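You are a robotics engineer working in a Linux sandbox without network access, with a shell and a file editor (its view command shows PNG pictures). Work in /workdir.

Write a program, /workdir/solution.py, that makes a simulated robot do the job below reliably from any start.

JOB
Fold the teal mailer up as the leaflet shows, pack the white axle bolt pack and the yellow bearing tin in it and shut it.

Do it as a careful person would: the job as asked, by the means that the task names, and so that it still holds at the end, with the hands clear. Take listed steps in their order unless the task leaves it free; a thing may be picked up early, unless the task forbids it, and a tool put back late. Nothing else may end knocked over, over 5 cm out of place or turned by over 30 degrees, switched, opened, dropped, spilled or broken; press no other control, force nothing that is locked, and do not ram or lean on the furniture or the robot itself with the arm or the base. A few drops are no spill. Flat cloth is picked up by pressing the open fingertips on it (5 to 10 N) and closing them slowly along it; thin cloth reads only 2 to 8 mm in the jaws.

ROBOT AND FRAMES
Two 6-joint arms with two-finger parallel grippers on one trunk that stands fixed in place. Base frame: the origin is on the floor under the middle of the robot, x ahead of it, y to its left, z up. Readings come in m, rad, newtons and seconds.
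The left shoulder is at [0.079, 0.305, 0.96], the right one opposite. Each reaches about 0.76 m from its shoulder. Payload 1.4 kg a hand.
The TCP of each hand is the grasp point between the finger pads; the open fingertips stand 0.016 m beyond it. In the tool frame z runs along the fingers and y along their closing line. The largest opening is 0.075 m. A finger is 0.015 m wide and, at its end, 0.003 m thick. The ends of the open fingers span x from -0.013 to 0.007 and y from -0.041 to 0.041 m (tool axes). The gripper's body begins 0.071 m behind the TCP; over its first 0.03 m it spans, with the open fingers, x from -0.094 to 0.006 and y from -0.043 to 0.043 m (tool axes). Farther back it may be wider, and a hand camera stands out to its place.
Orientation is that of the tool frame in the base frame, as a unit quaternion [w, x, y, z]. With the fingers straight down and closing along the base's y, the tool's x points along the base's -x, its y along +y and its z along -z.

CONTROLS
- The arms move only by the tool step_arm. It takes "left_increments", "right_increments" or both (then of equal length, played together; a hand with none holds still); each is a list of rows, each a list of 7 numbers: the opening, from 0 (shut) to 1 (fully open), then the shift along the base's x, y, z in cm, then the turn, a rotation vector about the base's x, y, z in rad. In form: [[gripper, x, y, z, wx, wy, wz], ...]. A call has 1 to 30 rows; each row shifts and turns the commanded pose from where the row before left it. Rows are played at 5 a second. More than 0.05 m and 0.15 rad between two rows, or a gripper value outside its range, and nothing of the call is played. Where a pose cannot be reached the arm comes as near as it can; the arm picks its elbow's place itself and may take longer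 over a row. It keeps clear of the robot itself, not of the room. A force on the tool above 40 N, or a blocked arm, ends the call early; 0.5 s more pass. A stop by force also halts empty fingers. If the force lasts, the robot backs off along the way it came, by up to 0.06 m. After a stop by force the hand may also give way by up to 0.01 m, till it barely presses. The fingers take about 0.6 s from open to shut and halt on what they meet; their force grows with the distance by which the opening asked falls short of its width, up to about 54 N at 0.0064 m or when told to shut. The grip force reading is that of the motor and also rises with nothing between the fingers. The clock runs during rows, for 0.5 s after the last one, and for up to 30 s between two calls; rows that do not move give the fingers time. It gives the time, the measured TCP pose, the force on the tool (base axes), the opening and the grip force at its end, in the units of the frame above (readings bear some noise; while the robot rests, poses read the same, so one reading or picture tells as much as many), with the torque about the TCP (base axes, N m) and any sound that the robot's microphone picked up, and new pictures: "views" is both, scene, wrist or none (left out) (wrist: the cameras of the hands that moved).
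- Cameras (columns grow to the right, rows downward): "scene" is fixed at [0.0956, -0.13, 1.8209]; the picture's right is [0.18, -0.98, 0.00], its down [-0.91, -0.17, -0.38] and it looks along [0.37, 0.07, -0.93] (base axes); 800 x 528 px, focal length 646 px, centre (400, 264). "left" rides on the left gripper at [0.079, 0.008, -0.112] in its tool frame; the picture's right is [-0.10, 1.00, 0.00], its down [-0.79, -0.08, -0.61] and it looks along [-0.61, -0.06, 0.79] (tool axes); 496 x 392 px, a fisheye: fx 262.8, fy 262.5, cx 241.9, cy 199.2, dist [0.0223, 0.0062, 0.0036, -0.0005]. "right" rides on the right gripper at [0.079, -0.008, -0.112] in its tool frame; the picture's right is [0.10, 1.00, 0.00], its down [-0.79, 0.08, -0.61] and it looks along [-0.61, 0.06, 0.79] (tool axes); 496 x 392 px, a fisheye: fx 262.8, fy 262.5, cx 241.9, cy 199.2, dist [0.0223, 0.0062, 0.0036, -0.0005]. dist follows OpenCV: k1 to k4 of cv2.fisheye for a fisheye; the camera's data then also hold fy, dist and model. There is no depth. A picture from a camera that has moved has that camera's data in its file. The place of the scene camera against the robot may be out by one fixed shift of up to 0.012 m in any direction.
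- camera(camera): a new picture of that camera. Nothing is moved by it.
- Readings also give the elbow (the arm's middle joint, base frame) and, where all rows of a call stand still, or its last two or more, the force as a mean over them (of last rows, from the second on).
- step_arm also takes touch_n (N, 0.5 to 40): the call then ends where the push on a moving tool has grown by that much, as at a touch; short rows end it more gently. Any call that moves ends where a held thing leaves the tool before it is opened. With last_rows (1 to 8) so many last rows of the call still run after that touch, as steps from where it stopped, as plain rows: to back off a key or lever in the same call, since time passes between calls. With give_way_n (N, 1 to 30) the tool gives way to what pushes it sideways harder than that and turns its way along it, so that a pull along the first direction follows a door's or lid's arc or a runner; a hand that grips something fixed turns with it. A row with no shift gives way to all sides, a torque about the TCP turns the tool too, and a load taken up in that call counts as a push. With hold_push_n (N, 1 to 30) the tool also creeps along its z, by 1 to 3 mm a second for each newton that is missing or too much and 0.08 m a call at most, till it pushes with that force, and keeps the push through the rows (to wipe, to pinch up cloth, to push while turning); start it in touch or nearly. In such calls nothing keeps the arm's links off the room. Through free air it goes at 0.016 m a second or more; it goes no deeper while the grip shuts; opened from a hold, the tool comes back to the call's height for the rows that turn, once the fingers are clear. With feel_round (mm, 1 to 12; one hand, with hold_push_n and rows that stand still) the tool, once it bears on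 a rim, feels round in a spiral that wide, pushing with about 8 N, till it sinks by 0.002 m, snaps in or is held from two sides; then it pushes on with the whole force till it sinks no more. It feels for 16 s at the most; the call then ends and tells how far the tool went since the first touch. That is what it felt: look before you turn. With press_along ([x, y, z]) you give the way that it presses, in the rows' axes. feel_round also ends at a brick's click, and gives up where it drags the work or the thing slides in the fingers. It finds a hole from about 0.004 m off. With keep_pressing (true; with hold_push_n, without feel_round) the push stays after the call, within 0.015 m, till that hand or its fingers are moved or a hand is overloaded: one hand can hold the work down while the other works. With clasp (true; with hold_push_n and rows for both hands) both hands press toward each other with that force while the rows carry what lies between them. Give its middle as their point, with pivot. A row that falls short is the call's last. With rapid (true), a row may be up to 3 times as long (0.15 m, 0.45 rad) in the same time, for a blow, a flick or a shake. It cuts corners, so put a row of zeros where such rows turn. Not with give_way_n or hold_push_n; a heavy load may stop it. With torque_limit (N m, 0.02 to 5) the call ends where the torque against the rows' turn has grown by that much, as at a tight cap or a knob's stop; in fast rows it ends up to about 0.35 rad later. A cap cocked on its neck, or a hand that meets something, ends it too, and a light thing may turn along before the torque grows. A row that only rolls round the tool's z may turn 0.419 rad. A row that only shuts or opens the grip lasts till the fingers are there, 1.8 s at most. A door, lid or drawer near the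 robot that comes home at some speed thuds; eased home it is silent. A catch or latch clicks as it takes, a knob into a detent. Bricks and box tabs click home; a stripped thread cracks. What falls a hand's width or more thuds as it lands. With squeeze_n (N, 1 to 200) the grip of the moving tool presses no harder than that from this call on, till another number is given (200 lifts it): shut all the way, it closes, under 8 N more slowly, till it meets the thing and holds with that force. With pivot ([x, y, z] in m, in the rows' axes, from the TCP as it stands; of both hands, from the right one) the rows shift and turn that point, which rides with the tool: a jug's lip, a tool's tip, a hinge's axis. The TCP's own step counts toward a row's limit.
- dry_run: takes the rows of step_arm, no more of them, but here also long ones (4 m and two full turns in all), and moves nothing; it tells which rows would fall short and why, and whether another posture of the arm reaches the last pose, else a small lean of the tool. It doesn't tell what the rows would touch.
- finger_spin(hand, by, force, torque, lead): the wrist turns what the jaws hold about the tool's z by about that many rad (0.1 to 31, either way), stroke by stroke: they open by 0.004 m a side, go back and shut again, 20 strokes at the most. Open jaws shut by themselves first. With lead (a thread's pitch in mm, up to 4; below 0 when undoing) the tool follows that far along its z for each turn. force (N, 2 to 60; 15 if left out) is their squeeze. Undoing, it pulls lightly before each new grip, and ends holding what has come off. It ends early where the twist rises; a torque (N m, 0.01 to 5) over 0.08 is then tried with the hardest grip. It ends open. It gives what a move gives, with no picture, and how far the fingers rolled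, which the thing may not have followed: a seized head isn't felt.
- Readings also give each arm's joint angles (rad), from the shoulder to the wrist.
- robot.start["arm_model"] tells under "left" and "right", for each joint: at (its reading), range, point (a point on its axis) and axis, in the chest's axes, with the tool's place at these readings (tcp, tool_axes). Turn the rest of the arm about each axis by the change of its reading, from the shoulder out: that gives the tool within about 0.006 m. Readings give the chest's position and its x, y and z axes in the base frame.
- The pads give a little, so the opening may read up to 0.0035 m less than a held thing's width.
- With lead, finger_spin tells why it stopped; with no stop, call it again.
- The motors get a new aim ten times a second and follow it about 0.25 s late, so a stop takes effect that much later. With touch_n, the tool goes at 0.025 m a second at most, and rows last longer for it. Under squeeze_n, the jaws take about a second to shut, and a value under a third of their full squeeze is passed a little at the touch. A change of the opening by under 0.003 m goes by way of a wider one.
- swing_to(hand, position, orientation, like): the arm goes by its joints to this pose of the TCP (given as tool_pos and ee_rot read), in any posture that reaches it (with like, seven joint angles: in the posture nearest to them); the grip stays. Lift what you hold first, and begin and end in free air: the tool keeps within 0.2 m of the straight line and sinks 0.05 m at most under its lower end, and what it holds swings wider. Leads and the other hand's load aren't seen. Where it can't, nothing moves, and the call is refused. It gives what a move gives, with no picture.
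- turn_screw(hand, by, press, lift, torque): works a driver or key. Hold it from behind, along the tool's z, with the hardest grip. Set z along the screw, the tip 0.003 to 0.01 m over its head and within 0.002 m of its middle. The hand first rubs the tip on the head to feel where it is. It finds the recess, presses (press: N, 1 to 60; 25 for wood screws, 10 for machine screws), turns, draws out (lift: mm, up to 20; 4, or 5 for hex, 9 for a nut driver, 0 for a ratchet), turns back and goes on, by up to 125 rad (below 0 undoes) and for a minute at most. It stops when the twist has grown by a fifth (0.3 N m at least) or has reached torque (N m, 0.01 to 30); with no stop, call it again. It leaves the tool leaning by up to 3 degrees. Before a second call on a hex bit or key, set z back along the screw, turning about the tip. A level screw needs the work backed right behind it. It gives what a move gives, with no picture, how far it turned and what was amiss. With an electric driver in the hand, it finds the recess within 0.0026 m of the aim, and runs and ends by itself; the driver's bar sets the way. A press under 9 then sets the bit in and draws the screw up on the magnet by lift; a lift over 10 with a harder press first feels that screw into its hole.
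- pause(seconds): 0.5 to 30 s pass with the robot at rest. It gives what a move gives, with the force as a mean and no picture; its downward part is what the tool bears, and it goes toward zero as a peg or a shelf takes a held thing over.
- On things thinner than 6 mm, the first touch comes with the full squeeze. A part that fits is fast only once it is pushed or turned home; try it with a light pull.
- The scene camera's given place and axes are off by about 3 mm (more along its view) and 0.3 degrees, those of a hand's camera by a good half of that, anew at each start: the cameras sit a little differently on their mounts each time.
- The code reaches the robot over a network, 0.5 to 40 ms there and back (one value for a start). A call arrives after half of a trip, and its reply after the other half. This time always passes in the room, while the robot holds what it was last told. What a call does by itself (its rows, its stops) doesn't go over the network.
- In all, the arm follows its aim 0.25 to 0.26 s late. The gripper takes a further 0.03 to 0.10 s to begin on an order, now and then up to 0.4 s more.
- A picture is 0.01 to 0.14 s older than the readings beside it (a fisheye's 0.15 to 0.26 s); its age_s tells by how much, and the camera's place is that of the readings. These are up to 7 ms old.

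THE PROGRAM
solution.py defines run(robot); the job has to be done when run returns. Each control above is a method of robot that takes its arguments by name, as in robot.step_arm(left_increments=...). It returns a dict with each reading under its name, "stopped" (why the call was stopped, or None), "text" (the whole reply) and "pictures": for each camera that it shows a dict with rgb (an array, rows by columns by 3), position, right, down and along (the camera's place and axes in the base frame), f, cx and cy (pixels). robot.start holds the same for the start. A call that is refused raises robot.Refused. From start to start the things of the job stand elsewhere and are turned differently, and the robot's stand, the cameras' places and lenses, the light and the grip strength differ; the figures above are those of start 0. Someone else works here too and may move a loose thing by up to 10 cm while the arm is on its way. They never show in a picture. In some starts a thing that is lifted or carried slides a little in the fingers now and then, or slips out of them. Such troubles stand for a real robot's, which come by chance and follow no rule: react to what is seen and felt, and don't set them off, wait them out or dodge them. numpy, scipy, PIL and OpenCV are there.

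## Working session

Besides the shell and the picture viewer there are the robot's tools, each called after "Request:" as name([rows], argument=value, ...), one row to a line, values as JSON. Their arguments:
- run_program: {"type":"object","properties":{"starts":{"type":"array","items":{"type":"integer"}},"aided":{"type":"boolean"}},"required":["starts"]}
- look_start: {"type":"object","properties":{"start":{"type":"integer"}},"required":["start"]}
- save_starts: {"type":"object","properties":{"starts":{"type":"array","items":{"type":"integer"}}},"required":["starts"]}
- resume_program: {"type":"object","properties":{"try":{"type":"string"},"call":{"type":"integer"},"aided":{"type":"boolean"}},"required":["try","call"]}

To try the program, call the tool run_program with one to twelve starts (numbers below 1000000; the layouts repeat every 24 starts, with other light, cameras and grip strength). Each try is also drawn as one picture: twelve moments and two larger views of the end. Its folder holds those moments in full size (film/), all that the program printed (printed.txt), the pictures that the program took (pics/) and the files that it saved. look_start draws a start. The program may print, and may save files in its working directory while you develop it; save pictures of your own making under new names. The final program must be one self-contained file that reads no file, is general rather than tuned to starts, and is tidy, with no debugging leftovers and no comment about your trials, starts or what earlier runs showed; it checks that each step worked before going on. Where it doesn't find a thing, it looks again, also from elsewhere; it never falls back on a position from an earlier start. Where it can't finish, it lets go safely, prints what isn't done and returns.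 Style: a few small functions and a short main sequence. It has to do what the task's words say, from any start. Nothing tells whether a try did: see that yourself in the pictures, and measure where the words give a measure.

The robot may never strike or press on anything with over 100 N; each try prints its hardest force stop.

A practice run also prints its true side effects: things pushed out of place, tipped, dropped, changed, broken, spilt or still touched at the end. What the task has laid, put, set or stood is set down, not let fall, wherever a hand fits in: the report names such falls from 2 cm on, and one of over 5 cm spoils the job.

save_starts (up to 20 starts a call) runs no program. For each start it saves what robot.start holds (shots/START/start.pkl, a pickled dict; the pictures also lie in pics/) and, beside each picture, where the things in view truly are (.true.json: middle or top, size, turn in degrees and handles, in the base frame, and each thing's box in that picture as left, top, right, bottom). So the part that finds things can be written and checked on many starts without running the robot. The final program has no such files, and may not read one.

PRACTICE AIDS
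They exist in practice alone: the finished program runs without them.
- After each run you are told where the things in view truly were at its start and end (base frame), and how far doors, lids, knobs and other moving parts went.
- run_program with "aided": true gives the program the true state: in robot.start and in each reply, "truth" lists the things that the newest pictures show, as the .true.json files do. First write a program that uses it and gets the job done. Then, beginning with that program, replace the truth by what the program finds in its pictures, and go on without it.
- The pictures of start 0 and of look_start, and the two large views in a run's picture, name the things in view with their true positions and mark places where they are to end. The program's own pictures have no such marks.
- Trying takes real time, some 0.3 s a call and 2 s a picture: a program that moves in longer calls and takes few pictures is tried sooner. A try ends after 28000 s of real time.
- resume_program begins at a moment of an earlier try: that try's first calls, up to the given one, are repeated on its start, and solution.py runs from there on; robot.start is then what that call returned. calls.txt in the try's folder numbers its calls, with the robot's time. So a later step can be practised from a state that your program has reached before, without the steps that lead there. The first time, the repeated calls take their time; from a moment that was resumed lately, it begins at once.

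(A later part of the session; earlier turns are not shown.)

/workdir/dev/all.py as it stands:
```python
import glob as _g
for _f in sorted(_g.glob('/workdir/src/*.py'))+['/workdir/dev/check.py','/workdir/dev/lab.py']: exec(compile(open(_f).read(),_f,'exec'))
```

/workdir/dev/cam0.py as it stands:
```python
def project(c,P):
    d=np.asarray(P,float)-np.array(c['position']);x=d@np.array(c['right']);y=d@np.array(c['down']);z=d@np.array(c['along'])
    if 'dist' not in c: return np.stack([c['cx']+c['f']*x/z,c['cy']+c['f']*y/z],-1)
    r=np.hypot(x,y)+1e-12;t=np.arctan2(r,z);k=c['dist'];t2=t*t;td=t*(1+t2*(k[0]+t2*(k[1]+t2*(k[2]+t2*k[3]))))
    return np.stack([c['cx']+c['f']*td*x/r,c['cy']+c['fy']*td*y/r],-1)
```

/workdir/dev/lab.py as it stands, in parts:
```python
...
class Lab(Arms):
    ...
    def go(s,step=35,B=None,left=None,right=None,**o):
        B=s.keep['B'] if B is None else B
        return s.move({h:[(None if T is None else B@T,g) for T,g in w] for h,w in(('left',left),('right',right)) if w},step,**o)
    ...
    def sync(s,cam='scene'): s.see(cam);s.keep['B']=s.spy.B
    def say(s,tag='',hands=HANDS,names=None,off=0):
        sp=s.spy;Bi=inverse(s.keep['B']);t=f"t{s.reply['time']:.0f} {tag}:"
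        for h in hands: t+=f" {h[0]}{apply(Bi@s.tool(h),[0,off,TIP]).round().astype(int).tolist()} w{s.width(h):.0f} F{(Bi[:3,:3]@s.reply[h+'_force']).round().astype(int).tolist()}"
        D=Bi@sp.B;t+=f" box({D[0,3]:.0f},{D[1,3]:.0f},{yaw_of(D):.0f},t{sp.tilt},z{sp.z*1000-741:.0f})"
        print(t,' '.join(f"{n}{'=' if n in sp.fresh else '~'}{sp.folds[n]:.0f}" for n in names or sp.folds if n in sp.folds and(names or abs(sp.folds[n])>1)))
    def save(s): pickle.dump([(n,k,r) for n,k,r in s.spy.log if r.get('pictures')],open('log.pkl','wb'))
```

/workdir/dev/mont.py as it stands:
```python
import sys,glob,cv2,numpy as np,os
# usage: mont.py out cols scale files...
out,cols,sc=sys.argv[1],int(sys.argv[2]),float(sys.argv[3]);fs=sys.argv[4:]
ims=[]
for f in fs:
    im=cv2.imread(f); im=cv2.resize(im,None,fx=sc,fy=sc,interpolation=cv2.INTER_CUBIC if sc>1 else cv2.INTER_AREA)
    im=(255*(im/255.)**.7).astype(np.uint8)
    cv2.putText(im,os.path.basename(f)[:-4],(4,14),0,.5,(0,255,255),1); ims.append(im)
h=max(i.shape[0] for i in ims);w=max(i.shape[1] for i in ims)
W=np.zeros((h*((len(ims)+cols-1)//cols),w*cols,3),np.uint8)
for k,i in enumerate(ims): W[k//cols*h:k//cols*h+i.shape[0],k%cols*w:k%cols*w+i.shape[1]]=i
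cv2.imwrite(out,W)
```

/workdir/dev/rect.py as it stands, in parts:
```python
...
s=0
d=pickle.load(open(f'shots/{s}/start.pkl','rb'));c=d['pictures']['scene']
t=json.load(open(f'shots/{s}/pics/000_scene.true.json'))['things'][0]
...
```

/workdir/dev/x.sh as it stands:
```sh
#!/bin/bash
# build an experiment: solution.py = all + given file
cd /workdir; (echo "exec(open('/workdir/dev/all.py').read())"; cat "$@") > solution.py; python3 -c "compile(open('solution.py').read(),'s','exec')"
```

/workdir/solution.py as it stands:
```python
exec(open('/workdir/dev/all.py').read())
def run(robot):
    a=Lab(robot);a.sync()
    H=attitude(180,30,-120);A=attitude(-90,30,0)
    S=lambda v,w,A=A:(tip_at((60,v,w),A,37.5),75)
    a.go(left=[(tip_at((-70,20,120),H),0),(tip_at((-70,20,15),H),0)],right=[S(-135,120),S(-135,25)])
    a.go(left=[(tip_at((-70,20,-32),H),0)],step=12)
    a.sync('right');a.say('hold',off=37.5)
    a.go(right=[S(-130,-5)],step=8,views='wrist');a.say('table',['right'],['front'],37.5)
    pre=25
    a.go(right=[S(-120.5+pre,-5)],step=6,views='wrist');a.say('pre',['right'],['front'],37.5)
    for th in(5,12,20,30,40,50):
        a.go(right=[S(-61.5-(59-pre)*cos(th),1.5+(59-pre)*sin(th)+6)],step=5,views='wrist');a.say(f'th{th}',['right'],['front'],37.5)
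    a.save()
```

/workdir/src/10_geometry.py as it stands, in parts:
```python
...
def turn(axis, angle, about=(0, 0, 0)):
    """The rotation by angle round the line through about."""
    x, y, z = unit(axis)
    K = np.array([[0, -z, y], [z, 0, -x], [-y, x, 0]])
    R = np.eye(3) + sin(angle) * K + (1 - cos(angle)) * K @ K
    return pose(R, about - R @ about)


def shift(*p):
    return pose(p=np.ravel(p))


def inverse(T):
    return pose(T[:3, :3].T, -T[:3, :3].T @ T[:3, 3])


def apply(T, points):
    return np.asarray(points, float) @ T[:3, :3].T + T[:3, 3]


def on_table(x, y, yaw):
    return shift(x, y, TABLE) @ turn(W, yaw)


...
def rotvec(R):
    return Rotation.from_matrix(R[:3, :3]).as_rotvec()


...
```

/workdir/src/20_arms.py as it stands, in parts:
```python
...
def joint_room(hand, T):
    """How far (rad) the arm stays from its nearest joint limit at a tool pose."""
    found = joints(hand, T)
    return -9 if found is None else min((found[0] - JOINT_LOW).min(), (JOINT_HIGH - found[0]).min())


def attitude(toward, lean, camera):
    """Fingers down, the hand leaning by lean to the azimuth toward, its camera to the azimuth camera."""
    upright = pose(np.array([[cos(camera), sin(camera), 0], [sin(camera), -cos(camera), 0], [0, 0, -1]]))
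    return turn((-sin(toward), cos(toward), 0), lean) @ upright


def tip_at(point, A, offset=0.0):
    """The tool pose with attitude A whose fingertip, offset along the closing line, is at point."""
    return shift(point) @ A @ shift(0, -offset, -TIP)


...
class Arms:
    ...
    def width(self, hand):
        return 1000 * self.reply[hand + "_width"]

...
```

Request:
run_program(starts=[4], aided=true)

```text
start 4: the program ran to its end; ended at 14 s after 12 calls; force stops 0; side effects: mailer is still touched; picture: runs/016_start4/film.png
truly, at the start (base frame, m): teal mailer middle [0.408, -0.007, 0.741], turned -87.0 degrees; white axle bolt pack middle [0.44, -0.298, 0.751], turned -17.0 degrees; teal mailer inside top [0.412, -0.006, 0.743], turned -87.0 degrees; yellow bearing tin middle [0.468, 0.393, 0.75], turned 156.0 degrees; teal mailer right front ear middle [0.325, -0.133, 0.741], turned to -0.0 degrees (shut 90.0, open 0.0); teal mailer left inner wall middle [0.398, 0.186, 0.741], turned to 0.0 degrees (shut 90.0, open 0.0); teal mailer front wall middle [0.318, -0.011, 0.741], turned to 0.0 degrees (shut 90.0, open 0.0); teal mailer left wall top middle [0.4, 0.154, 0.741], turned to 0.0 degrees (shut 90.0, open 0.0); teal mailer left front ear middle [0.313, 0.111, 0.741], turned to -0.0 degrees (shut 90.0, open 0.0); teal mailer left outer wall middle [0.402, 0.121, 0.741], turned to 0.0 degrees (shut 90.0, open 0.0); teal mailer right outer wall middle [0.415, -0.134, 0.741], turned to 0.0 degrees (shut 90.0, open 0.0); teal mailer right wall top middle [0.417, -0.167, 0.741], turned to 0.0 degrees (shut 90.0, open 0.0); teal mailer right inner wall middle [0.418, -0.199, 0.741], turned to 0.0 degrees (shut 90.0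, open 0.0); teal mailer left back ear middle [0.492, 0.12, 0.741], turned to 0.0 degrees (shut 90.0, open 0.0); teal mailer right back ear middle [0.504, -0.124, 0.741], turned to 0.0 degrees (shut 90.0, open 0.0); teal mailer back wall middle [0.499, -0.002, 0.741], turned to -0.0 degrees (shut 90.0, open 0.0)
truly, at the end (base frame, m): teal mailer middle [0.41, -0.008, 0.741], turned -87.0 degrees; white axle bolt pack middle [0.44, -0.298, 0.751], turned -17.0 degrees; teal mailer inside top [0.414, -0.008, 0.743], turned -87.0 degrees; yellow bearing tin middle [0.468, 0.393, 0.75], turned 156.0 degrees; teal mailer left outer wall middle [0.403, 0.119, 0.741], turned to 0.0 degrees (shut 90.0, open 0.0); teal mailer left back ear middle [0.493, 0.118, 0.742], turned to 0.0 degrees (shut 90.0, open 0.0); teal mailer front wall middle [0.319, -0.013, 0.742], turned to 0.1 degrees (shut 90.0, open 0.0); teal mailer left wall top middle [0.401, 0.152, 0.742], turned to -0.0 degrees (shut 90.0, open 0.0); teal mailer right front ear middle [0.326, -0.135, 0.742], turned to 0.1 degrees (shut 90.0, open 0.0); teal mailer back wall middle [0.501, -0.004, 0.742], turned to 0.0 degrees (shut 90.0, open 0.0); teal mailer left inner wall middle [0.399, 0.184, 0.742], turned to -0.0 degrees (shut 90.0, open 0.0); teal mailer left front ear middle [0.313, 0.109, 0.742], turned to 0.0 degrees (shut 90.0, open 0.0); teal mailer right outer wall middle [0.416, -0.136, 0.742], turned to 0.1 degrees (shut 90.0, open 0.0); teal mailer right wall top middle [0.418, -0.169, 0.742], turned to -0.0 degrees (shut 90.0, open 0.0); teal mailer left lid wing middle [0.585, 0.11, 0.742], turned to 0.0 degrees (shut 90.0, open 0.0); teal mailer right inner wall middle [0.42, -0.201, 0.742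], turned to -0.0 degrees (shut 90.0, open 0.0)
truly, parts that move: teal mailer right front ear turns from 90 (shut) to 0 (open) degrees: -0 at the start, -0 to 0.1 on the way, 0.1 at the end; teal mailer left inner wall turns from 90 (shut) to 0 (open) degrees: 0 at the start, 0 to 0 on the way, -0 at the end; teal mailer front wall turns from 90 (shut) to 0 (open) degrees: 0 at the start, 0 to 0.1 on the way, 0.1 at the end; teal mailer left wall top turns from 90 (shut) to 0 (open) degrees: 0 at the start, 0 to 0 on the way, -0 at the end; teal mailer left front ear turns from 90 (shut) to 0 (open) degrees: -0 at the start, -0 to -0 on the way, 0 at the end; teal mailer left outer wall turns from 90 (shut) to 0 (open) degrees: 0 at the start, 0 to 0 on the way, 0 at the end; teal mailer right outer wall turns from 90 (shut) to 0 (open) degrees: 0 at the start, 0 to 0.1 on the way, 0.1 at the end; teal mailer right wall top turns from 90 (shut) to 0 (open) degrees: 0 at the start, 0 to 0 on the way, -0 at the end
t5 hold: l[-98, 39, -12] w0 F[-7, -6, 16] r[56, -135, 27] w75 F[0, 0, 1] box(0,0,0,t0,z0) 
t6 table: r[57, -131, 1] w75 F[0, -3, 6] box(0,0,0,t0,z0) front=0
t8 pre: r[56, -130, 1] w75 F[1, -15, 17] box(0,0,0,t0,z0) front=0
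t10 th5: r[62, -103, 8] w75 F[0, 0, 0] box(0,0,0,t0,z0) front=0
t10 th12: r[61, -101, 10] w75 F[-1, 0, -1] box(0,0,0,t0,z0) front=0
t11 th20: r[59, -98, 16] w75 F[0, -1, -1] box(0,0,0,t0,z0) front=0
t12 th30: r[60, -95, 21] w75 F[0, -1, -2] box(0,0,0,t0,z0) front=0
t13 th40: r[60, -90, 26] w75 F[0, -1, -2] box(0,1,0,t0,z0) front=0
t14 th50: r[60, -86, 30] w75 F[0, 0, -1] box(0,1,0,t0,z0) front=0
```

```bash
cd /workdir; ls runs/016_start4/pics runs/016_start4/film; python3 dev/mont.py /tmp/m.png 2 1 runs/016_start4/film/0[26]* runs/016_start4/pics/00[5]_right.png runs/016_start4/pics/007_right.png; python3 - <<'E'
import pickle
L=pickle.load(open('/workdir/runs/016_start4/log.pkl','rb'))
for n,k,r in L[2:4]: print(r['text'][:900])
E
```

```text
runs/016_start4/film:
00_0s.png
01_0s.png
02_0s.png
03_0s.png
04_0s.png
05_5s.png
06_5s.png
07_10s.png
08_10s.png
09_10s.png
10_14s.png
11_14s.png

runs/016_start4/pics:
000_left.json
000_left.png
000_right.json
000_right.png
000_scene.json
000_scene.png
001_scene.json
001_scene.png
005_right.json
005_right.png
006_right.json
006_right.png
007_right.json
007_right.png
008_right.json
008_right.png
009_right.json
009_right.png
011_right.json
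011_right.png
012_right.json
012_right.png
013_right.json
013_right.png
014_right.json
014_right.png
time: 6.4
left_tool_pos: [0.4264, 0.0713, 0.7592]
left_ee_rot: [0.071, 0.214, 0.937, -0.268]
left_force: [-3.9, 6.5, 15.7]
left_moment: [0.13, 0.11, -0.04]
left_width: 0.0002
left_gripper_force: 40.0
left_joint angles: [0.37, 0.833, 0.0, 1.641, 0.426, 1.061, -0.014]
left_elbow: [0.2617, 0.2201, 1.1346]
right_tool_pos: [0.3057, -0.0706, 0.7737]
right_ee_rot: [-0.19, 0.701, -0.664, 0.177]
right_force: [-3.3, 0.0, 6.2]
right_moment: [0.0, 0.23, -0.04]
right_width: 0.075
right_gripper_force: 0.0
right_joint angles: [1.031, 0.485, 0.0, 2.278, 0.061, 1.997, -0.663]
right_elbow: [0.1328, -0.1798, 1.1926]
right joints allow a turn about the tool's z of: [1.222, -1.396]
chest position: [-0.0002, -0.0001, 0.9599]
chest axes: [[1.0, 0.0, 0.0004], [0.0, 1.0, -0.0001], [-0.0004, 0.0001, 1.0]]
time: 8.2
left_tool_pos: [0.4266, 0.0712, 0.7591]
left_ee_rot: [0.072, 0.214, 0.937, -0.268]
left_force: [-4.2, 6.2, 15.4]
left_moment: [0.1, 0.1, -0.02]
left_width: 0.0002
left_gripper_force: 40.2
left_joint angles: [0.37, 0.833, 0.0, 1.641, 0.424, 1.061, -0.014]
left_elbow: [0.2617, 0.2201, 1.1346]
right_tool_pos: [0.3097, -0.0682, 0.7705]
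right_ee_rot: [-0.152, 0.722, -0.66, 0.139]
right_force: [-15.2, -1.4, 17.2]
right_moment: [0.09, 0.77, -0.14]
right_width: 0.075
right_gripper_force: 0.4
right_joint angles: [0.984, 0.503, 0.0, 2.208, 0.162, 1.892, -0.719]
right_elbow: [0.1424, -0.1755, 1.1905]
right joints allow a turn about the tool's z of: [2.967, -1.222]
chest position: [-0.0006, -0.0, 0.9601]
chest axes: [[1.0, 0.0, 0.0007], [0.0, 1.0, -0.0001], [-0.0007, 0.0001, 1.0]]
```

View /tmp/m.png

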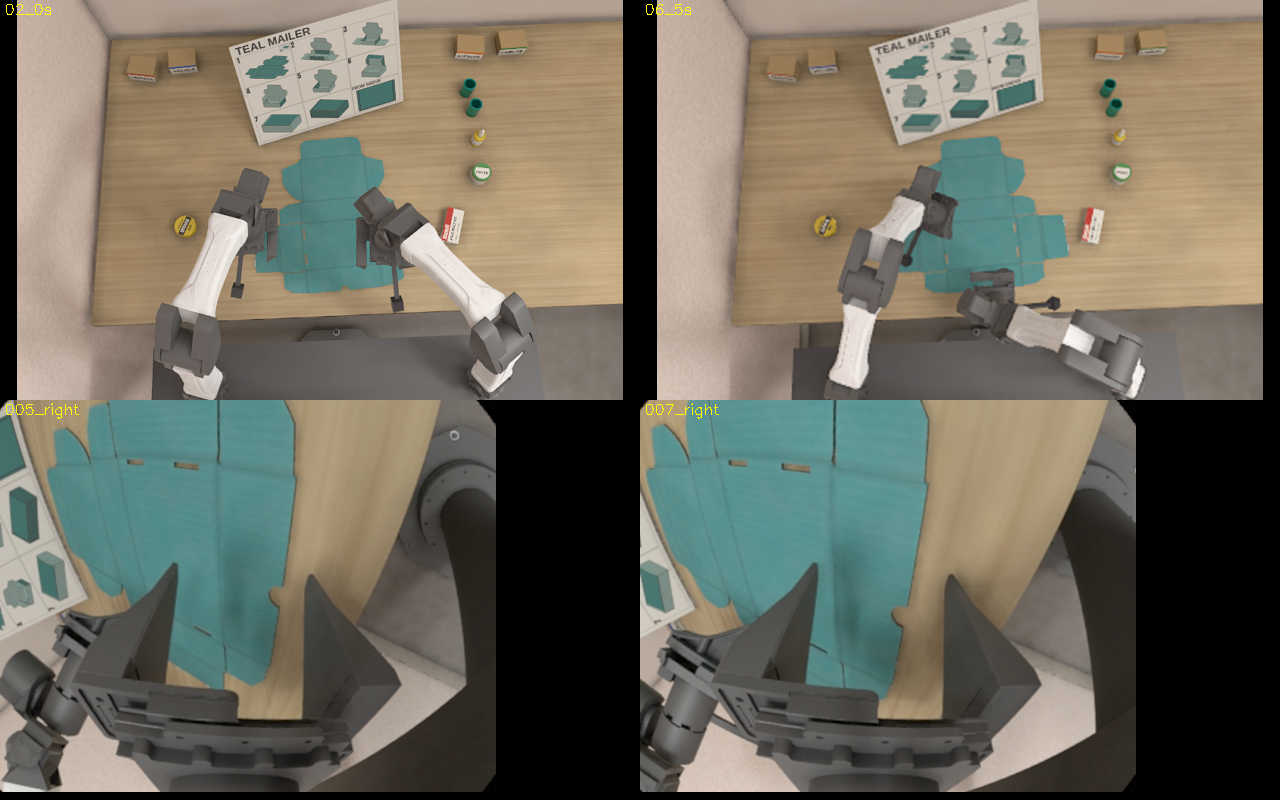

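```bash
cd /workdir && sed -i 's/t+=f" {h\[0\]}{apply(Bi@s.tool(h),\[0,off,TIP\])/t+=f" {h[0]}{apply(Bi@s.tool(h),[0,off*(s.opening[h]>5),TIP])/' dev/lab.py && cat > dev/e6.py <<'E'
def run(robot):
    a=Lab(robot)
    a.go(B=np.eye(4),left=[(tip_at((400,350,950),attitude(0,0,180)),75)])
    B=on_table(0,0,-90)
    def ok(T,op):
        T0=shift(120,0,120)@T;T1=shift(120,0,0)@T
        rows=[];cur=a.aim['right']
        for X in(T0,T1,T):
            rows.append([op/75,*map(float,(X[:3,3]-cur[:3,3])/10),*map(float,rotvec(X@inverse(cur)))]);cur=X
        return robot.dry_run(right_increments=rows)['text']
    first=True
    for u in(60,160):
      for tw,lean,cam,op in((-90,0,0,0),(-90,15,0,0),(-90,30,0,0),(-90,15,0,75),(-90,30,0,75),(-45,45,45,0)):
        res=[]
        for x in(260,230,200,180,160,140):
            T=B@tip_at((u,x,-20),attitude(tw,lean,cam),op/2);t=ok(T,op)
            if first: print(t);first=False
            bad='short' in t and 'row' in t and 'All' not in t and 'all rows' not in t.lower()
            res.append((x,round(joint_room('right',T),2),len(t)))
        print(u,tw,lean,op,res)
    print(t)
E
dev/x.sh dev/e6.py; python3 - <<'E'
import json,numpy as np,cv2
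c=json.load(open('/workdir/runs/016_start4/pics/005_right.json'))
C=np.array([79,-8,-112.]);r=np.array([.1,1,0]);d=np.array([-.79,.08,-.61]);al=np.array([-.61,.06,.79])
K=np.array([[c['f'],0,c['cx']],[0,c['fy'],c['cy']],[0,0,1]])
for n,p in dict(tipR=(311,175),baseOutR=(400,283),innerR=(303,318),tipL=(176,163),baseOutL=(75,275),innerL=(145,280)).items():
    x,y=cv2.fisheye.undistortPoints(np.array([[p]],float),K,np.array(c['dist']))[0,0]
    v=al+x*r+y*d;print(n,(C+v*(6-79)/v[0]).round(1))
E
```

```text
tipR [ 6.  38.2  9.7]
baseOutR [  6.   61.5 -62.9]
innerR [  6.   18.4 -75.3]
tipL [  6.  -37.1  10.1]
baseOutL [  6.  -58.7 -67.5]
innerL [  6.  -32.9 -65. ]
```

Request:
run_program(starts=[4])

```text
start 4: the program ran to its end; ended at 2 s after 73 calls; force stops 0; side effects: none; picture: runs/017_start4/film.png
truly, at the start (base frame, m): teal mailer middle [0.408, -0.007, 0.741], turned -87.0 degrees; white axle bolt pack middle [0.44, -0.298, 0.751], turned -17.0 degrees; teal mailer inside top [0.412, -0.006, 0.743], turned -87.0 degrees; yellow bearing tin middle [0.468, 0.393, 0.75], turned 156.0 degrees; teal mailer right front ear middle [0.325, -0.133, 0.741], turned to -0.0 degrees (shut 90.0, open 0.0); teal mailer left inner wall middle [0.398, 0.186, 0.741], turned to 0.0 degrees (shut 90.0, open 0.0); teal mailer front wall middle [0.318, -0.011, 0.741], turned to 0.0 degrees (shut 90.0, open 0.0); teal mailer left wall top middle [0.4, 0.154, 0.741], turned to 0.0 degrees (shut 90.0, open 0.0); teal mailer left front ear middle [0.313, 0.111, 0.741], turned to -0.0 degrees (shut 90.0, open 0.0); teal mailer left outer wall middle [0.402, 0.121, 0.741], turned to 0.0 degrees (shut 90.0, open 0.0); teal mailer right outer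 wall middle [0.415, -0.134, 0.741], turned to 0.0 degrees (shut 90.0, open 0.0); teal mailer right wall top middle [0.417, -0.167, 0.741], turned to 0.0 degrees (shut 90.0, open 0.0); teal mailer right inner wall middle [0.418, -0.199, 0.741], turned to 0.0 degrees (shut 90.0, open 0.0); teal mailer left back ear middle [0.492, 0.12, 0.741], turned to 0.0 degrees (shut 90.0, open 0.0); teal mailer right back ear middle [0.504, -0.124, 0.741], turned to 0.0 degrees (shut 90.0, open 0.0); teal mailer back wall middle [0.499, -0.002, 0.741], turned to -0.0 degrees (shut 90.0, open 0.0)
truly, at the end (base frame, m): teal mailer middle [0.408, -0.007, 0.741], turned -87.0 degrees; white axle bolt pack middle [0.44, -0.298, 0.751], turned -17.0 degrees; teal mailer inside top [0.412, -0.006, 0.743], turned -87.0 degrees; yellow bearing tin middle [0.468, 0.393, 0.75], turned 156.0 degrees; teal mailer right front ear middle [0.325, -0.133, 0.741], turned to -0.0 degrees (shut 90.0, open 0.0); teal mailer front wall middle [0.318, -0.011, 0.741], turned to 0.0 degrees (shut 90.0, open 0.0); teal mailer right outer wall middle [0.415, -0.134, 0.741], turned to 0.0 degrees (shut 90.0, open 0.0); teal mailer right wall top middle [0.417, -0.167, 0.741], turned to 0.0 degrees (shut 90.0, open 0.0); teal mailer right inner wall middle [0.418, -0.199, 0.741], turned to 0.0 degrees (shut 90.0, open 0.0); teal mailer left inner wall middle [0.398, 0.186, 0.741], turned to 0.0 degrees (shut 90.0, open 0.0); teal mailer right back ear middle [0.504, -0.124, 0.741], turned to 0.0 degrees (shut 90.0, open 0.0); teal mailer left front ear middle [0.313, 0.111, 0.741], turned to -0.0 degrees (shut 90.0, open 0.0); teal mailer back wall middle [0.499, -0.002, 0.741], turned to -0.0 degrees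 (shut 90.0, open 0.0); teal mailer left wall top middle [0.4, 0.154, 0.741], turned to 0.0 degrees (shut 90.0, open 0.0); teal mailer left outer wall middle [0.402, 0.121, 0.741], turned to 0.0 degrees (shut 90.0, open 0.0); teal mailer left back ear middle [0.492, 0.12, 0.741], turned to 0.0 degrees (shut 90.0, open 0.0)
truly, parts that move: teal mailer right front ear turns from 90 (shut) to 0 (open) degrees: -0 at the start, -0 to -0 on the way, -0 at the end; teal mailer left inner wall turns from 90 (shut) to 0 (open) degrees: 0 at the start, 0 to 0 on the way, 0 at the end; teal mailer front wall turns from 90 (shut) to 0 (open) degrees: 0 at the start, 0 to 0 on the way, 0 at the end; teal mailer left wall top turns from 90 (shut) to 0 (open) degrees: 0 at the start, 0 to 0 on the way, 0 at the end; teal mailer left front ear turns from 90 (shut) to 0 (open) degrees: -0 at the start, -0 to -0 on the way, -0 at the end; teal mailer left outer wall turns from 90 (shut) to 0 (open) degrees: 0 at the start, 0 to 0 on the way, 0 at the end; teal mailer right outer wall turns from 90 (shut) to 0 (open) degrees: 0 at the start, 0 to 0 on the way, 0 at the end; teal mailer right wall top turns from 90 (shut) to 0 (open) degrees: 0 at the start, 0 to 0 on the way, 0 at the end
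every row is in reach
60 -90 0 0 [(260, np.float64(1.05), 21), (230, np.float64(0.96), 21), (200, np.float64(0.9), 234), (180, np.float64(0.86), 159), (160, np.float64(0.82), 159), (140, np.float64(0.8), 159)]
60 -90 15 0 [(260, np.float64(0.88), 21), (230, np.float64(0.82), 237), (200, np.float64(0.78), 159), (180, np.float64(0.76), 159), (160, np.float64(0.75), 159), (140, np.float64(0.74), 159)]
60 -90 30 0 [(260, np.float64(0.77), 240), (230, np.float64(0.74), 240), (200, np.float64(0.73), 159), (180, np.float64(0.73), 159), (160, np.float64(0.74), 159), (140, np.float64(0.75), 162)]
60 -90 15 75 [(260, np.float64(0.96), 21), (230, np.float64(0.89), 21), (200, np.float64(0.84), 237), (180, np.float64(0.81), 234), (160, np.float64(0.78), 159), (140, np.float64(0.76), 159)]
60 -90 30 75 [(260, np.float64(0.81), 21), (230, np.float64(0.77), 21), (200, np.float64(0.74), 159), (180, np.float64(0.73), 159), (160, np.float64(0.73), 159), (140, np.float64(0.73), 159)]
60 -45 45 0 [(260, np.float64(0.21), 159), (230, np.float64(0.18), 159), (200, np.float64(0.17), 162), (180, np.float64(0.17), 164), (160, np.float64(0.18), 167), (140, np.float64(0.21), 167)]
160 -90 0 0 [(260, np.float64(0.69), 21), (230, np.float64(0.6), 21), (200, np.float64(0.51), 234), (180, np.float64(0.47), 159), (160, np.float64(0.42), 159), (140, np.float64(0.39), 159)]
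160 -90 15 0 [(260, np.float64(0.49), 21), (230, np.float64(0.42), 237), (200, np.float64(0.37), 159), (180, np.float64(0.34), 159), (160, np.float64(0.32), 159), (140, np.float64(0.31), 159)]
160 -90 30 0 [(260, np.float64(0.35), 240), (230, np.float64(0.32), 240), (200, np.float64(0.3), 159), (180, np.float64(0.3), 159), (160, np.float64(0.31), 159), (140, np.float64(0.33), 162)]
160 -90 15 75 [(260, np.float64(0.59), 21), (230, np.float64(0.51), 21), (200, np.float64(0.44), 237), (180, np.float64(0.4), 234), (160, np.float64(0.37), 159), (140, np.float64(0.34), 159)]
160 -90 30 75 [(260, np.float64(0.41), 21), (230, np.float64(0.36), 21), (200, np.float64(0.32), 159), (180, np.float64(0.3), 159), (160, np.float64(0.3), 159), (140, np.float64(0.3), 159)]
160 -45 45 0 [(260, np.float64(-0.5), 159), (230, np.float64(-0.76), 159), (200, np.float64(-0.81), 162), (180, np.float64(-0.64), 164), (160, np.float64(-0.24), 166), (140, np.float64(-0.09), 167)]
right hand would fall short: row 1, 2, 3 (row 1: the arm would meet the robot's body; short by 0.014 m and 0.227 rad; no clear posture reaches the last pose from here)
```

```bash
cd /workdir && cat > dev/t.py <<'E'
exec(open('dev/cam0.py').read(),globals().update(np=__import__('numpy')) or globals())
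import pickle,cv2,json
ims=[]
for s in range(24):
    c=pickle.load(open(f'shots/{s}/start.pkl','rb'))['pictures']['scene']
    ys,xs=np.meshgrid(np.arange(.65,-.75,-.0045),np.arange(.95,.05,-.0045))
    m=project(c,np.dstack([xs,ys,0*xs+.74])).astype(np.float32)
    im=cv2.remap(c['rgb'],m[...,0],m[...,1],cv2.INTER_AREA)[...,::-1].copy()
    for x in(.2,.25,.3,.7): 
        r=int((.95-x)/.0045); im[r,::4]=(255,255,0) if x!=.25 else (0,0,255)
    cv2.putText(im,str(s),(3,14),0,.5,(0,255,255),1);ims.append(im)
cv2.imwrite('/tmp/m.png',np.vstack([np.hstack(ims[i:i+4]) for i in range(0,24,4)]))
E
python3 dev/t.py
```

```text
(no output)
```

View /tmp/m.png

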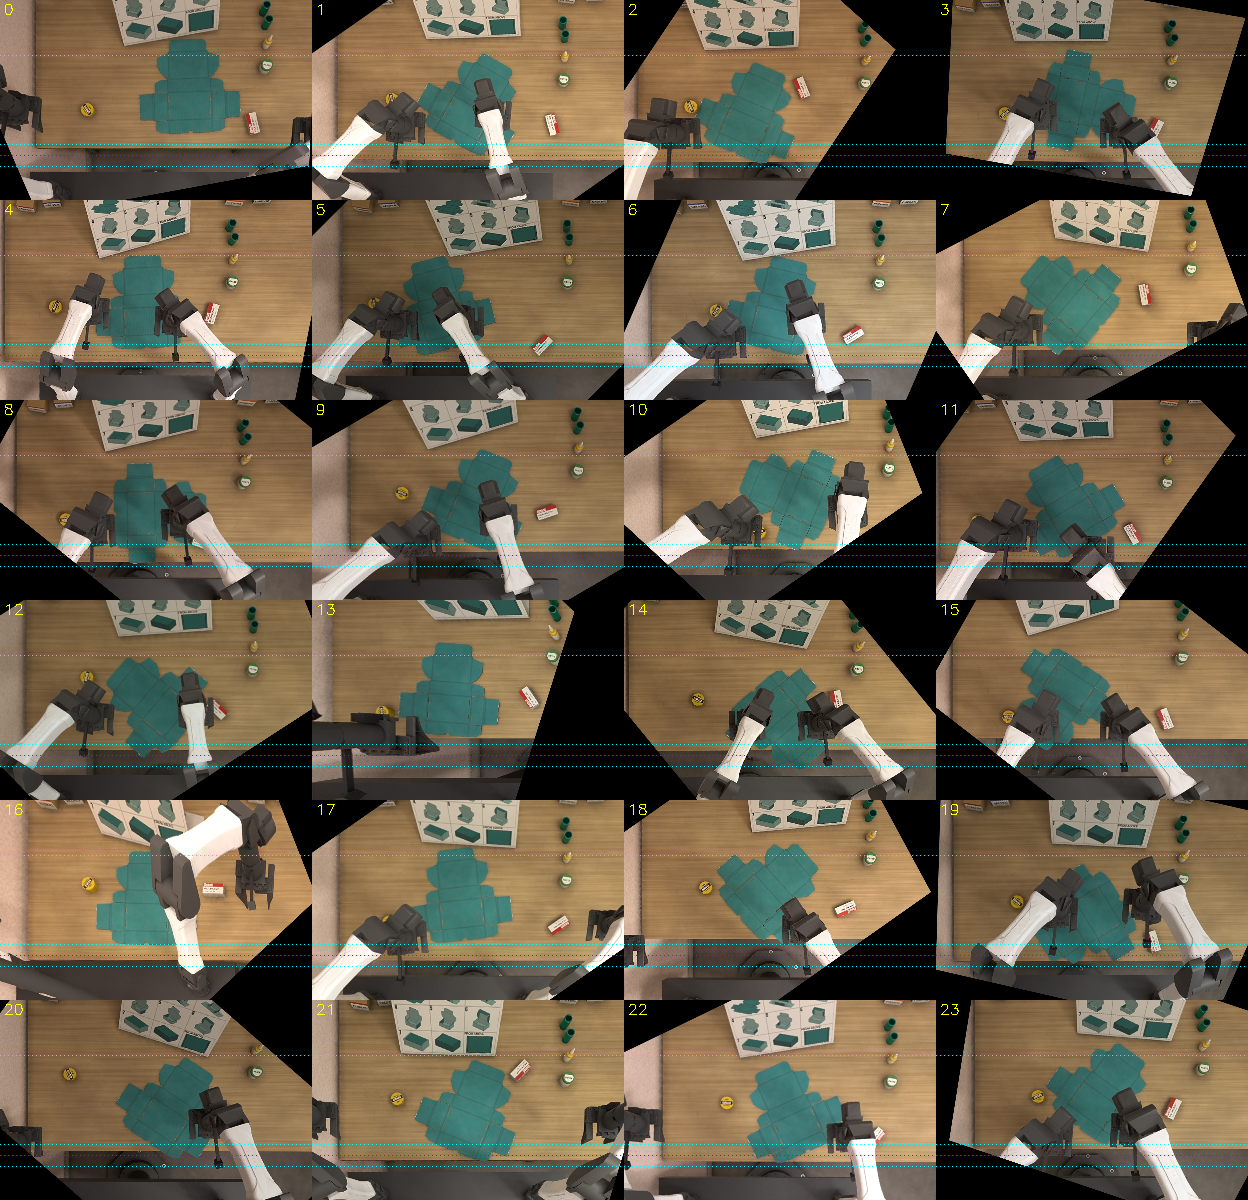

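```bash
cd /workdir
cat > dev/e7.py <<'E'
def run(robot):
    a=Lab(robot);a.sync()
    A=attitude(-90,2.3,0)
    S=lambda v,w,A=A,g=75:(tip_at((45,v,w),A,-37.5),g)
    a.go(left=[(tip_at((-250,20,200),attitude(0,0,-90)),0)],right=[S(-52,120),S(-52,20)])
    a.sync('right');a.say('above',['right'],off=-37.5)
    a.go(right=[S(-52,-24)],step=8,views='wrist');a.say('pressed',['right'],['front'],-37.5);print(a.reply['right_moment'])
    a.go(right=[(None,0)]*6,squeeze_n=8,views='wrist');a.say('shut',['right'],['front'],-a.width('right')/2);print(a.reply['right_moment'],a.reply['right_gripper_force'])
    w=a.width('right')
    T0=inverse(a.keep['B'])@a.aim['right'];piv=apply(T0,[0,-w/2,TIP])
    for ph in(5,10,20,30,40):
        a.go(right=[(turn(U,-ph,piv)@T0,0)],step=8,views='wrist');a.say(f'ph{ph}',['right'],['front'],-a.width('right')/2);print(a.reply['right_moment'],a.reply['right_gripper_force'])
    a.save()
E
dev/x.sh dev/e7.py
```

```text
(no output)
```

Request:
run_program(starts=[4], aided=true)

```text
start 4: the program ran to its end; ended at 19 s after 10 calls; force stops 0; side effects: mailer front is still touched; picture: runs/018_start4/film.png
truly, at the start (base frame, m): teal mailer middle [0.408, -0.007, 0.741], turned -87.0 degrees; white axle bolt pack middle [0.44, -0.298, 0.751], turned -17.0 degrees; teal mailer inside top [0.412, -0.006, 0.743], turned -87.0 degrees; yellow bearing tin middle [0.468, 0.393, 0.75], turned 156.0 degrees; teal mailer right front ear middle [0.325, -0.133, 0.741], turned to -0.0 degrees (shut 90.0, open 0.0); teal mailer left inner wall middle [0.398, 0.186, 0.741], turned to 0.0 degrees (shut 90.0, open 0.0); teal mailer front wall middle [0.318, -0.011, 0.741], turned to 0.0 degrees (shut 90.0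, open 0.0); teal mailer left wall top middle [0.4, 0.154, 0.741], turned to 0.0 degrees (shut 90.0, open 0.0); teal mailer left front ear middle [0.313, 0.111, 0.741], turned to -0.0 degrees (shut 90.0, open 0.0); teal mailer left outer wall middle [0.402, 0.121, 0.741], turned to 0.0 degrees (shut 90.0, open 0.0); teal mailer right outer wall middle [0.415, -0.134, 0.741], turned to 0.0 degrees (shut 90.0, open 0.0); teal mailer right wall top middle [0.417, -0.167, 0.741], turned to 0.0 degrees (shut 90.0, open 0.0); teal mailer right inner wall middle [0.418, -0.199, 0.741], turned to 0.0 degrees (shut 90.0, open 0.0); teal mailer left back ear middle [0.492, 0.12, 0.741], turned to 0.0 degrees (shut 90.0, open 0.0); teal mailer right back ear middle [0.504, -0.124, 0.741], turned to 0.0 degrees (shut 90.0, open 0.0); teal mailer back wall middle [0.499, -0.002, 0.741], turned to -0.0 degrees (shut 90.0, open 0.0)
truly, at the end (base frame, m): teal mailer middle [0.4, -0.006, 0.742], turned -88.0 degrees; white axle bolt pack middle [0.44, -0.298, 0.751], turned -17.0 degrees; teal mailer inside top [0.404, -0.006, 0.743], turned -88.0 degrees; yellow bearing tin middle [0.468, 0.393, 0.75], turned 156.0 degrees; teal mailer front wall middle [0.31, -0.01, 0.741], turned to 0.1 degrees (shut 90.0, open 0.0); teal mailer right front ear middle [0.316, -0.132, 0.742], turned to 0.1 degrees (shut 90.0, open 0.0); teal mailer right outer wall middle [0.406, -0.134, 0.742], turned to 0.0 degrees (shut 90.0, open 0.0); teal mailer right wall top middle [0.407, -0.167, 0.742], turned to -0.0 degrees (shut 90.0, open 0.0); teal mailer left front ear middle [0.306, 0.112, 0.742], turned to 0.2 degrees (shut 90.0, open 0.0); teal mailer back wall middle [0.491, -0.003, 0.742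], turned to -0.1 degrees (shut 90.0, open 0.0); teal mailer right inner wall middle [0.408, -0.199, 0.742], turned to -0.0 degrees (shut 90.0, open 0.0); teal mailer left outer wall middle [0.395, 0.122, 0.742], turned to 0.1 degrees (shut 90.0, open 0.0); teal mailer right back ear middle [0.495, -0.125, 0.742], turned to 0.0 degrees (shut 90.0, open 0.0); teal mailer left wall top middle [0.394, 0.154, 0.742], turned to -0.0 degrees (shut 90.0, open 0.0); teal mailer left back ear middle [0.485, 0.119, 0.742], turned to 0.0 degrees (shut 90.0, open 0.0); teal mailer left inner wall middle [0.393, 0.187, 0.742], turned to -0.0 degrees (shut 90.0, open 0.0)
truly, parts that move: teal mailer right front ear turns from 90 (shut) to 0 (open) degrees: -0 at the start, -0 to 0.1 on the way, 0.1 at the end; teal mailer left inner wall turns from 90 (shut) to 0 (open) degrees: 0 at the start, 0 to 0 on the way, -0 at the end; teal mailer front wall turns from 90 (shut) to 0 (open) degrees: 0 at the start, 0 to 0.1 on the way, 0.1 at the end; teal mailer left wall top turns from 90 (shut) to 0 (open) degrees: 0 at the start, 0 to 0 on the way, -0 at the end; teal mailer left front ear turns from 90 (shut) to 0 (open) degrees: -0 at the start, -0 to 0.2 on the way, 0.2 at the end; teal mailer left outer wall turns from 90 (shut) to 0 (open) degrees: 0 at the start, 0 to 0.1 on the way, 0.1 at the end; teal mailer right outer wall turns from 90 (shut) to 0 (open) degrees: 0 at the start, 0 to 0 on the way, 0 at the end; teal mailer right wall top turns from 90 (shut) to 0 (open) degrees: 0 at the start, 0 to 0 on the way, -0 at the end
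t4 above: r[44, -51, 25] w75 F[-1, 1, 1] box(0,0,0,t0,z0) 
t5 pressed: r[44, -51, 6] w75 F[2, -3, 18] box(0,0,0,t0,z0) front=0
[0.06, 0.57, -0.01]
t12 shut: r[43, -97, 3] w42 F[0, -4, 16] box(-0,-5,-1,t0,z1) front=0
[0.11, 0.07, 0.06] 7.9
t13 ph5: r[43, -97, 5] w40 F[3, -8, 16] box(-0,-5,-1,t0,z1) front=0
[0.09, -0.37, 0.01] 0.1
t15 ph10: r[42, -82, 6] w0 F[3, -2, 14] box(-1,-8,-1,t0,z1) front=0
[0.05, -0.03, 0.06] 6.2
t17 ph20: r[41, -82, 8] w0 F[2, -2, 10] box(-1,-8,-1,t0,z1) front=0
[0.0, -0.12, -0.01] 6.1
t18 ph30: r[40, -83, 11] w0 F[2, -2, 10] box(-1,-8,-1,t0,z1) front=0
[0.04, -0.09, -0.02] 5.8
LIMIT right [335. -56. 741.] -0.020730240195637295
t19 ph40: r[39, -81, 14] w0 F[1, -1, 9] box(-1,-8,-1,t0,z1) front=0
[0.03, -0.06, -0.02] 6.0
```

```bash
cd /workdir; ls runs/018_start4/pics | tr '\n' ' '; python3 - <<'E'
import cv2,glob,numpy as np
fs=sorted(glob.glob('/workdir/runs/018_start4/pics/0*_right.png'))[1:5]
ims=[cv2.resize(cv2.imread(f)[110:260,130:360],None,fx=3,fy=3,interpolation=cv2.INTER_CUBIC) for f in fs]
cv2.imwrite('/tmp/m.png',cv2.convertScaleAbs(np.vstack([np.hstack(ims[:2]),np.hstack(ims[2:])]),alpha=1.5))
E
```

```text
000_left.json 000_left.png 000_right.json 000_right.png 000_scene.json 000_scene.png 001_scene.json 001_scene.png 003_right.json 003_right.png 004_right.json 004_right.png 006_right.json 006_right.png 008_right.json 008_right.png 009_right.json 009_right.png 010_right.json 010_right.png 011_right.json 011_right.png 013_right.json 013_right.png 
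```

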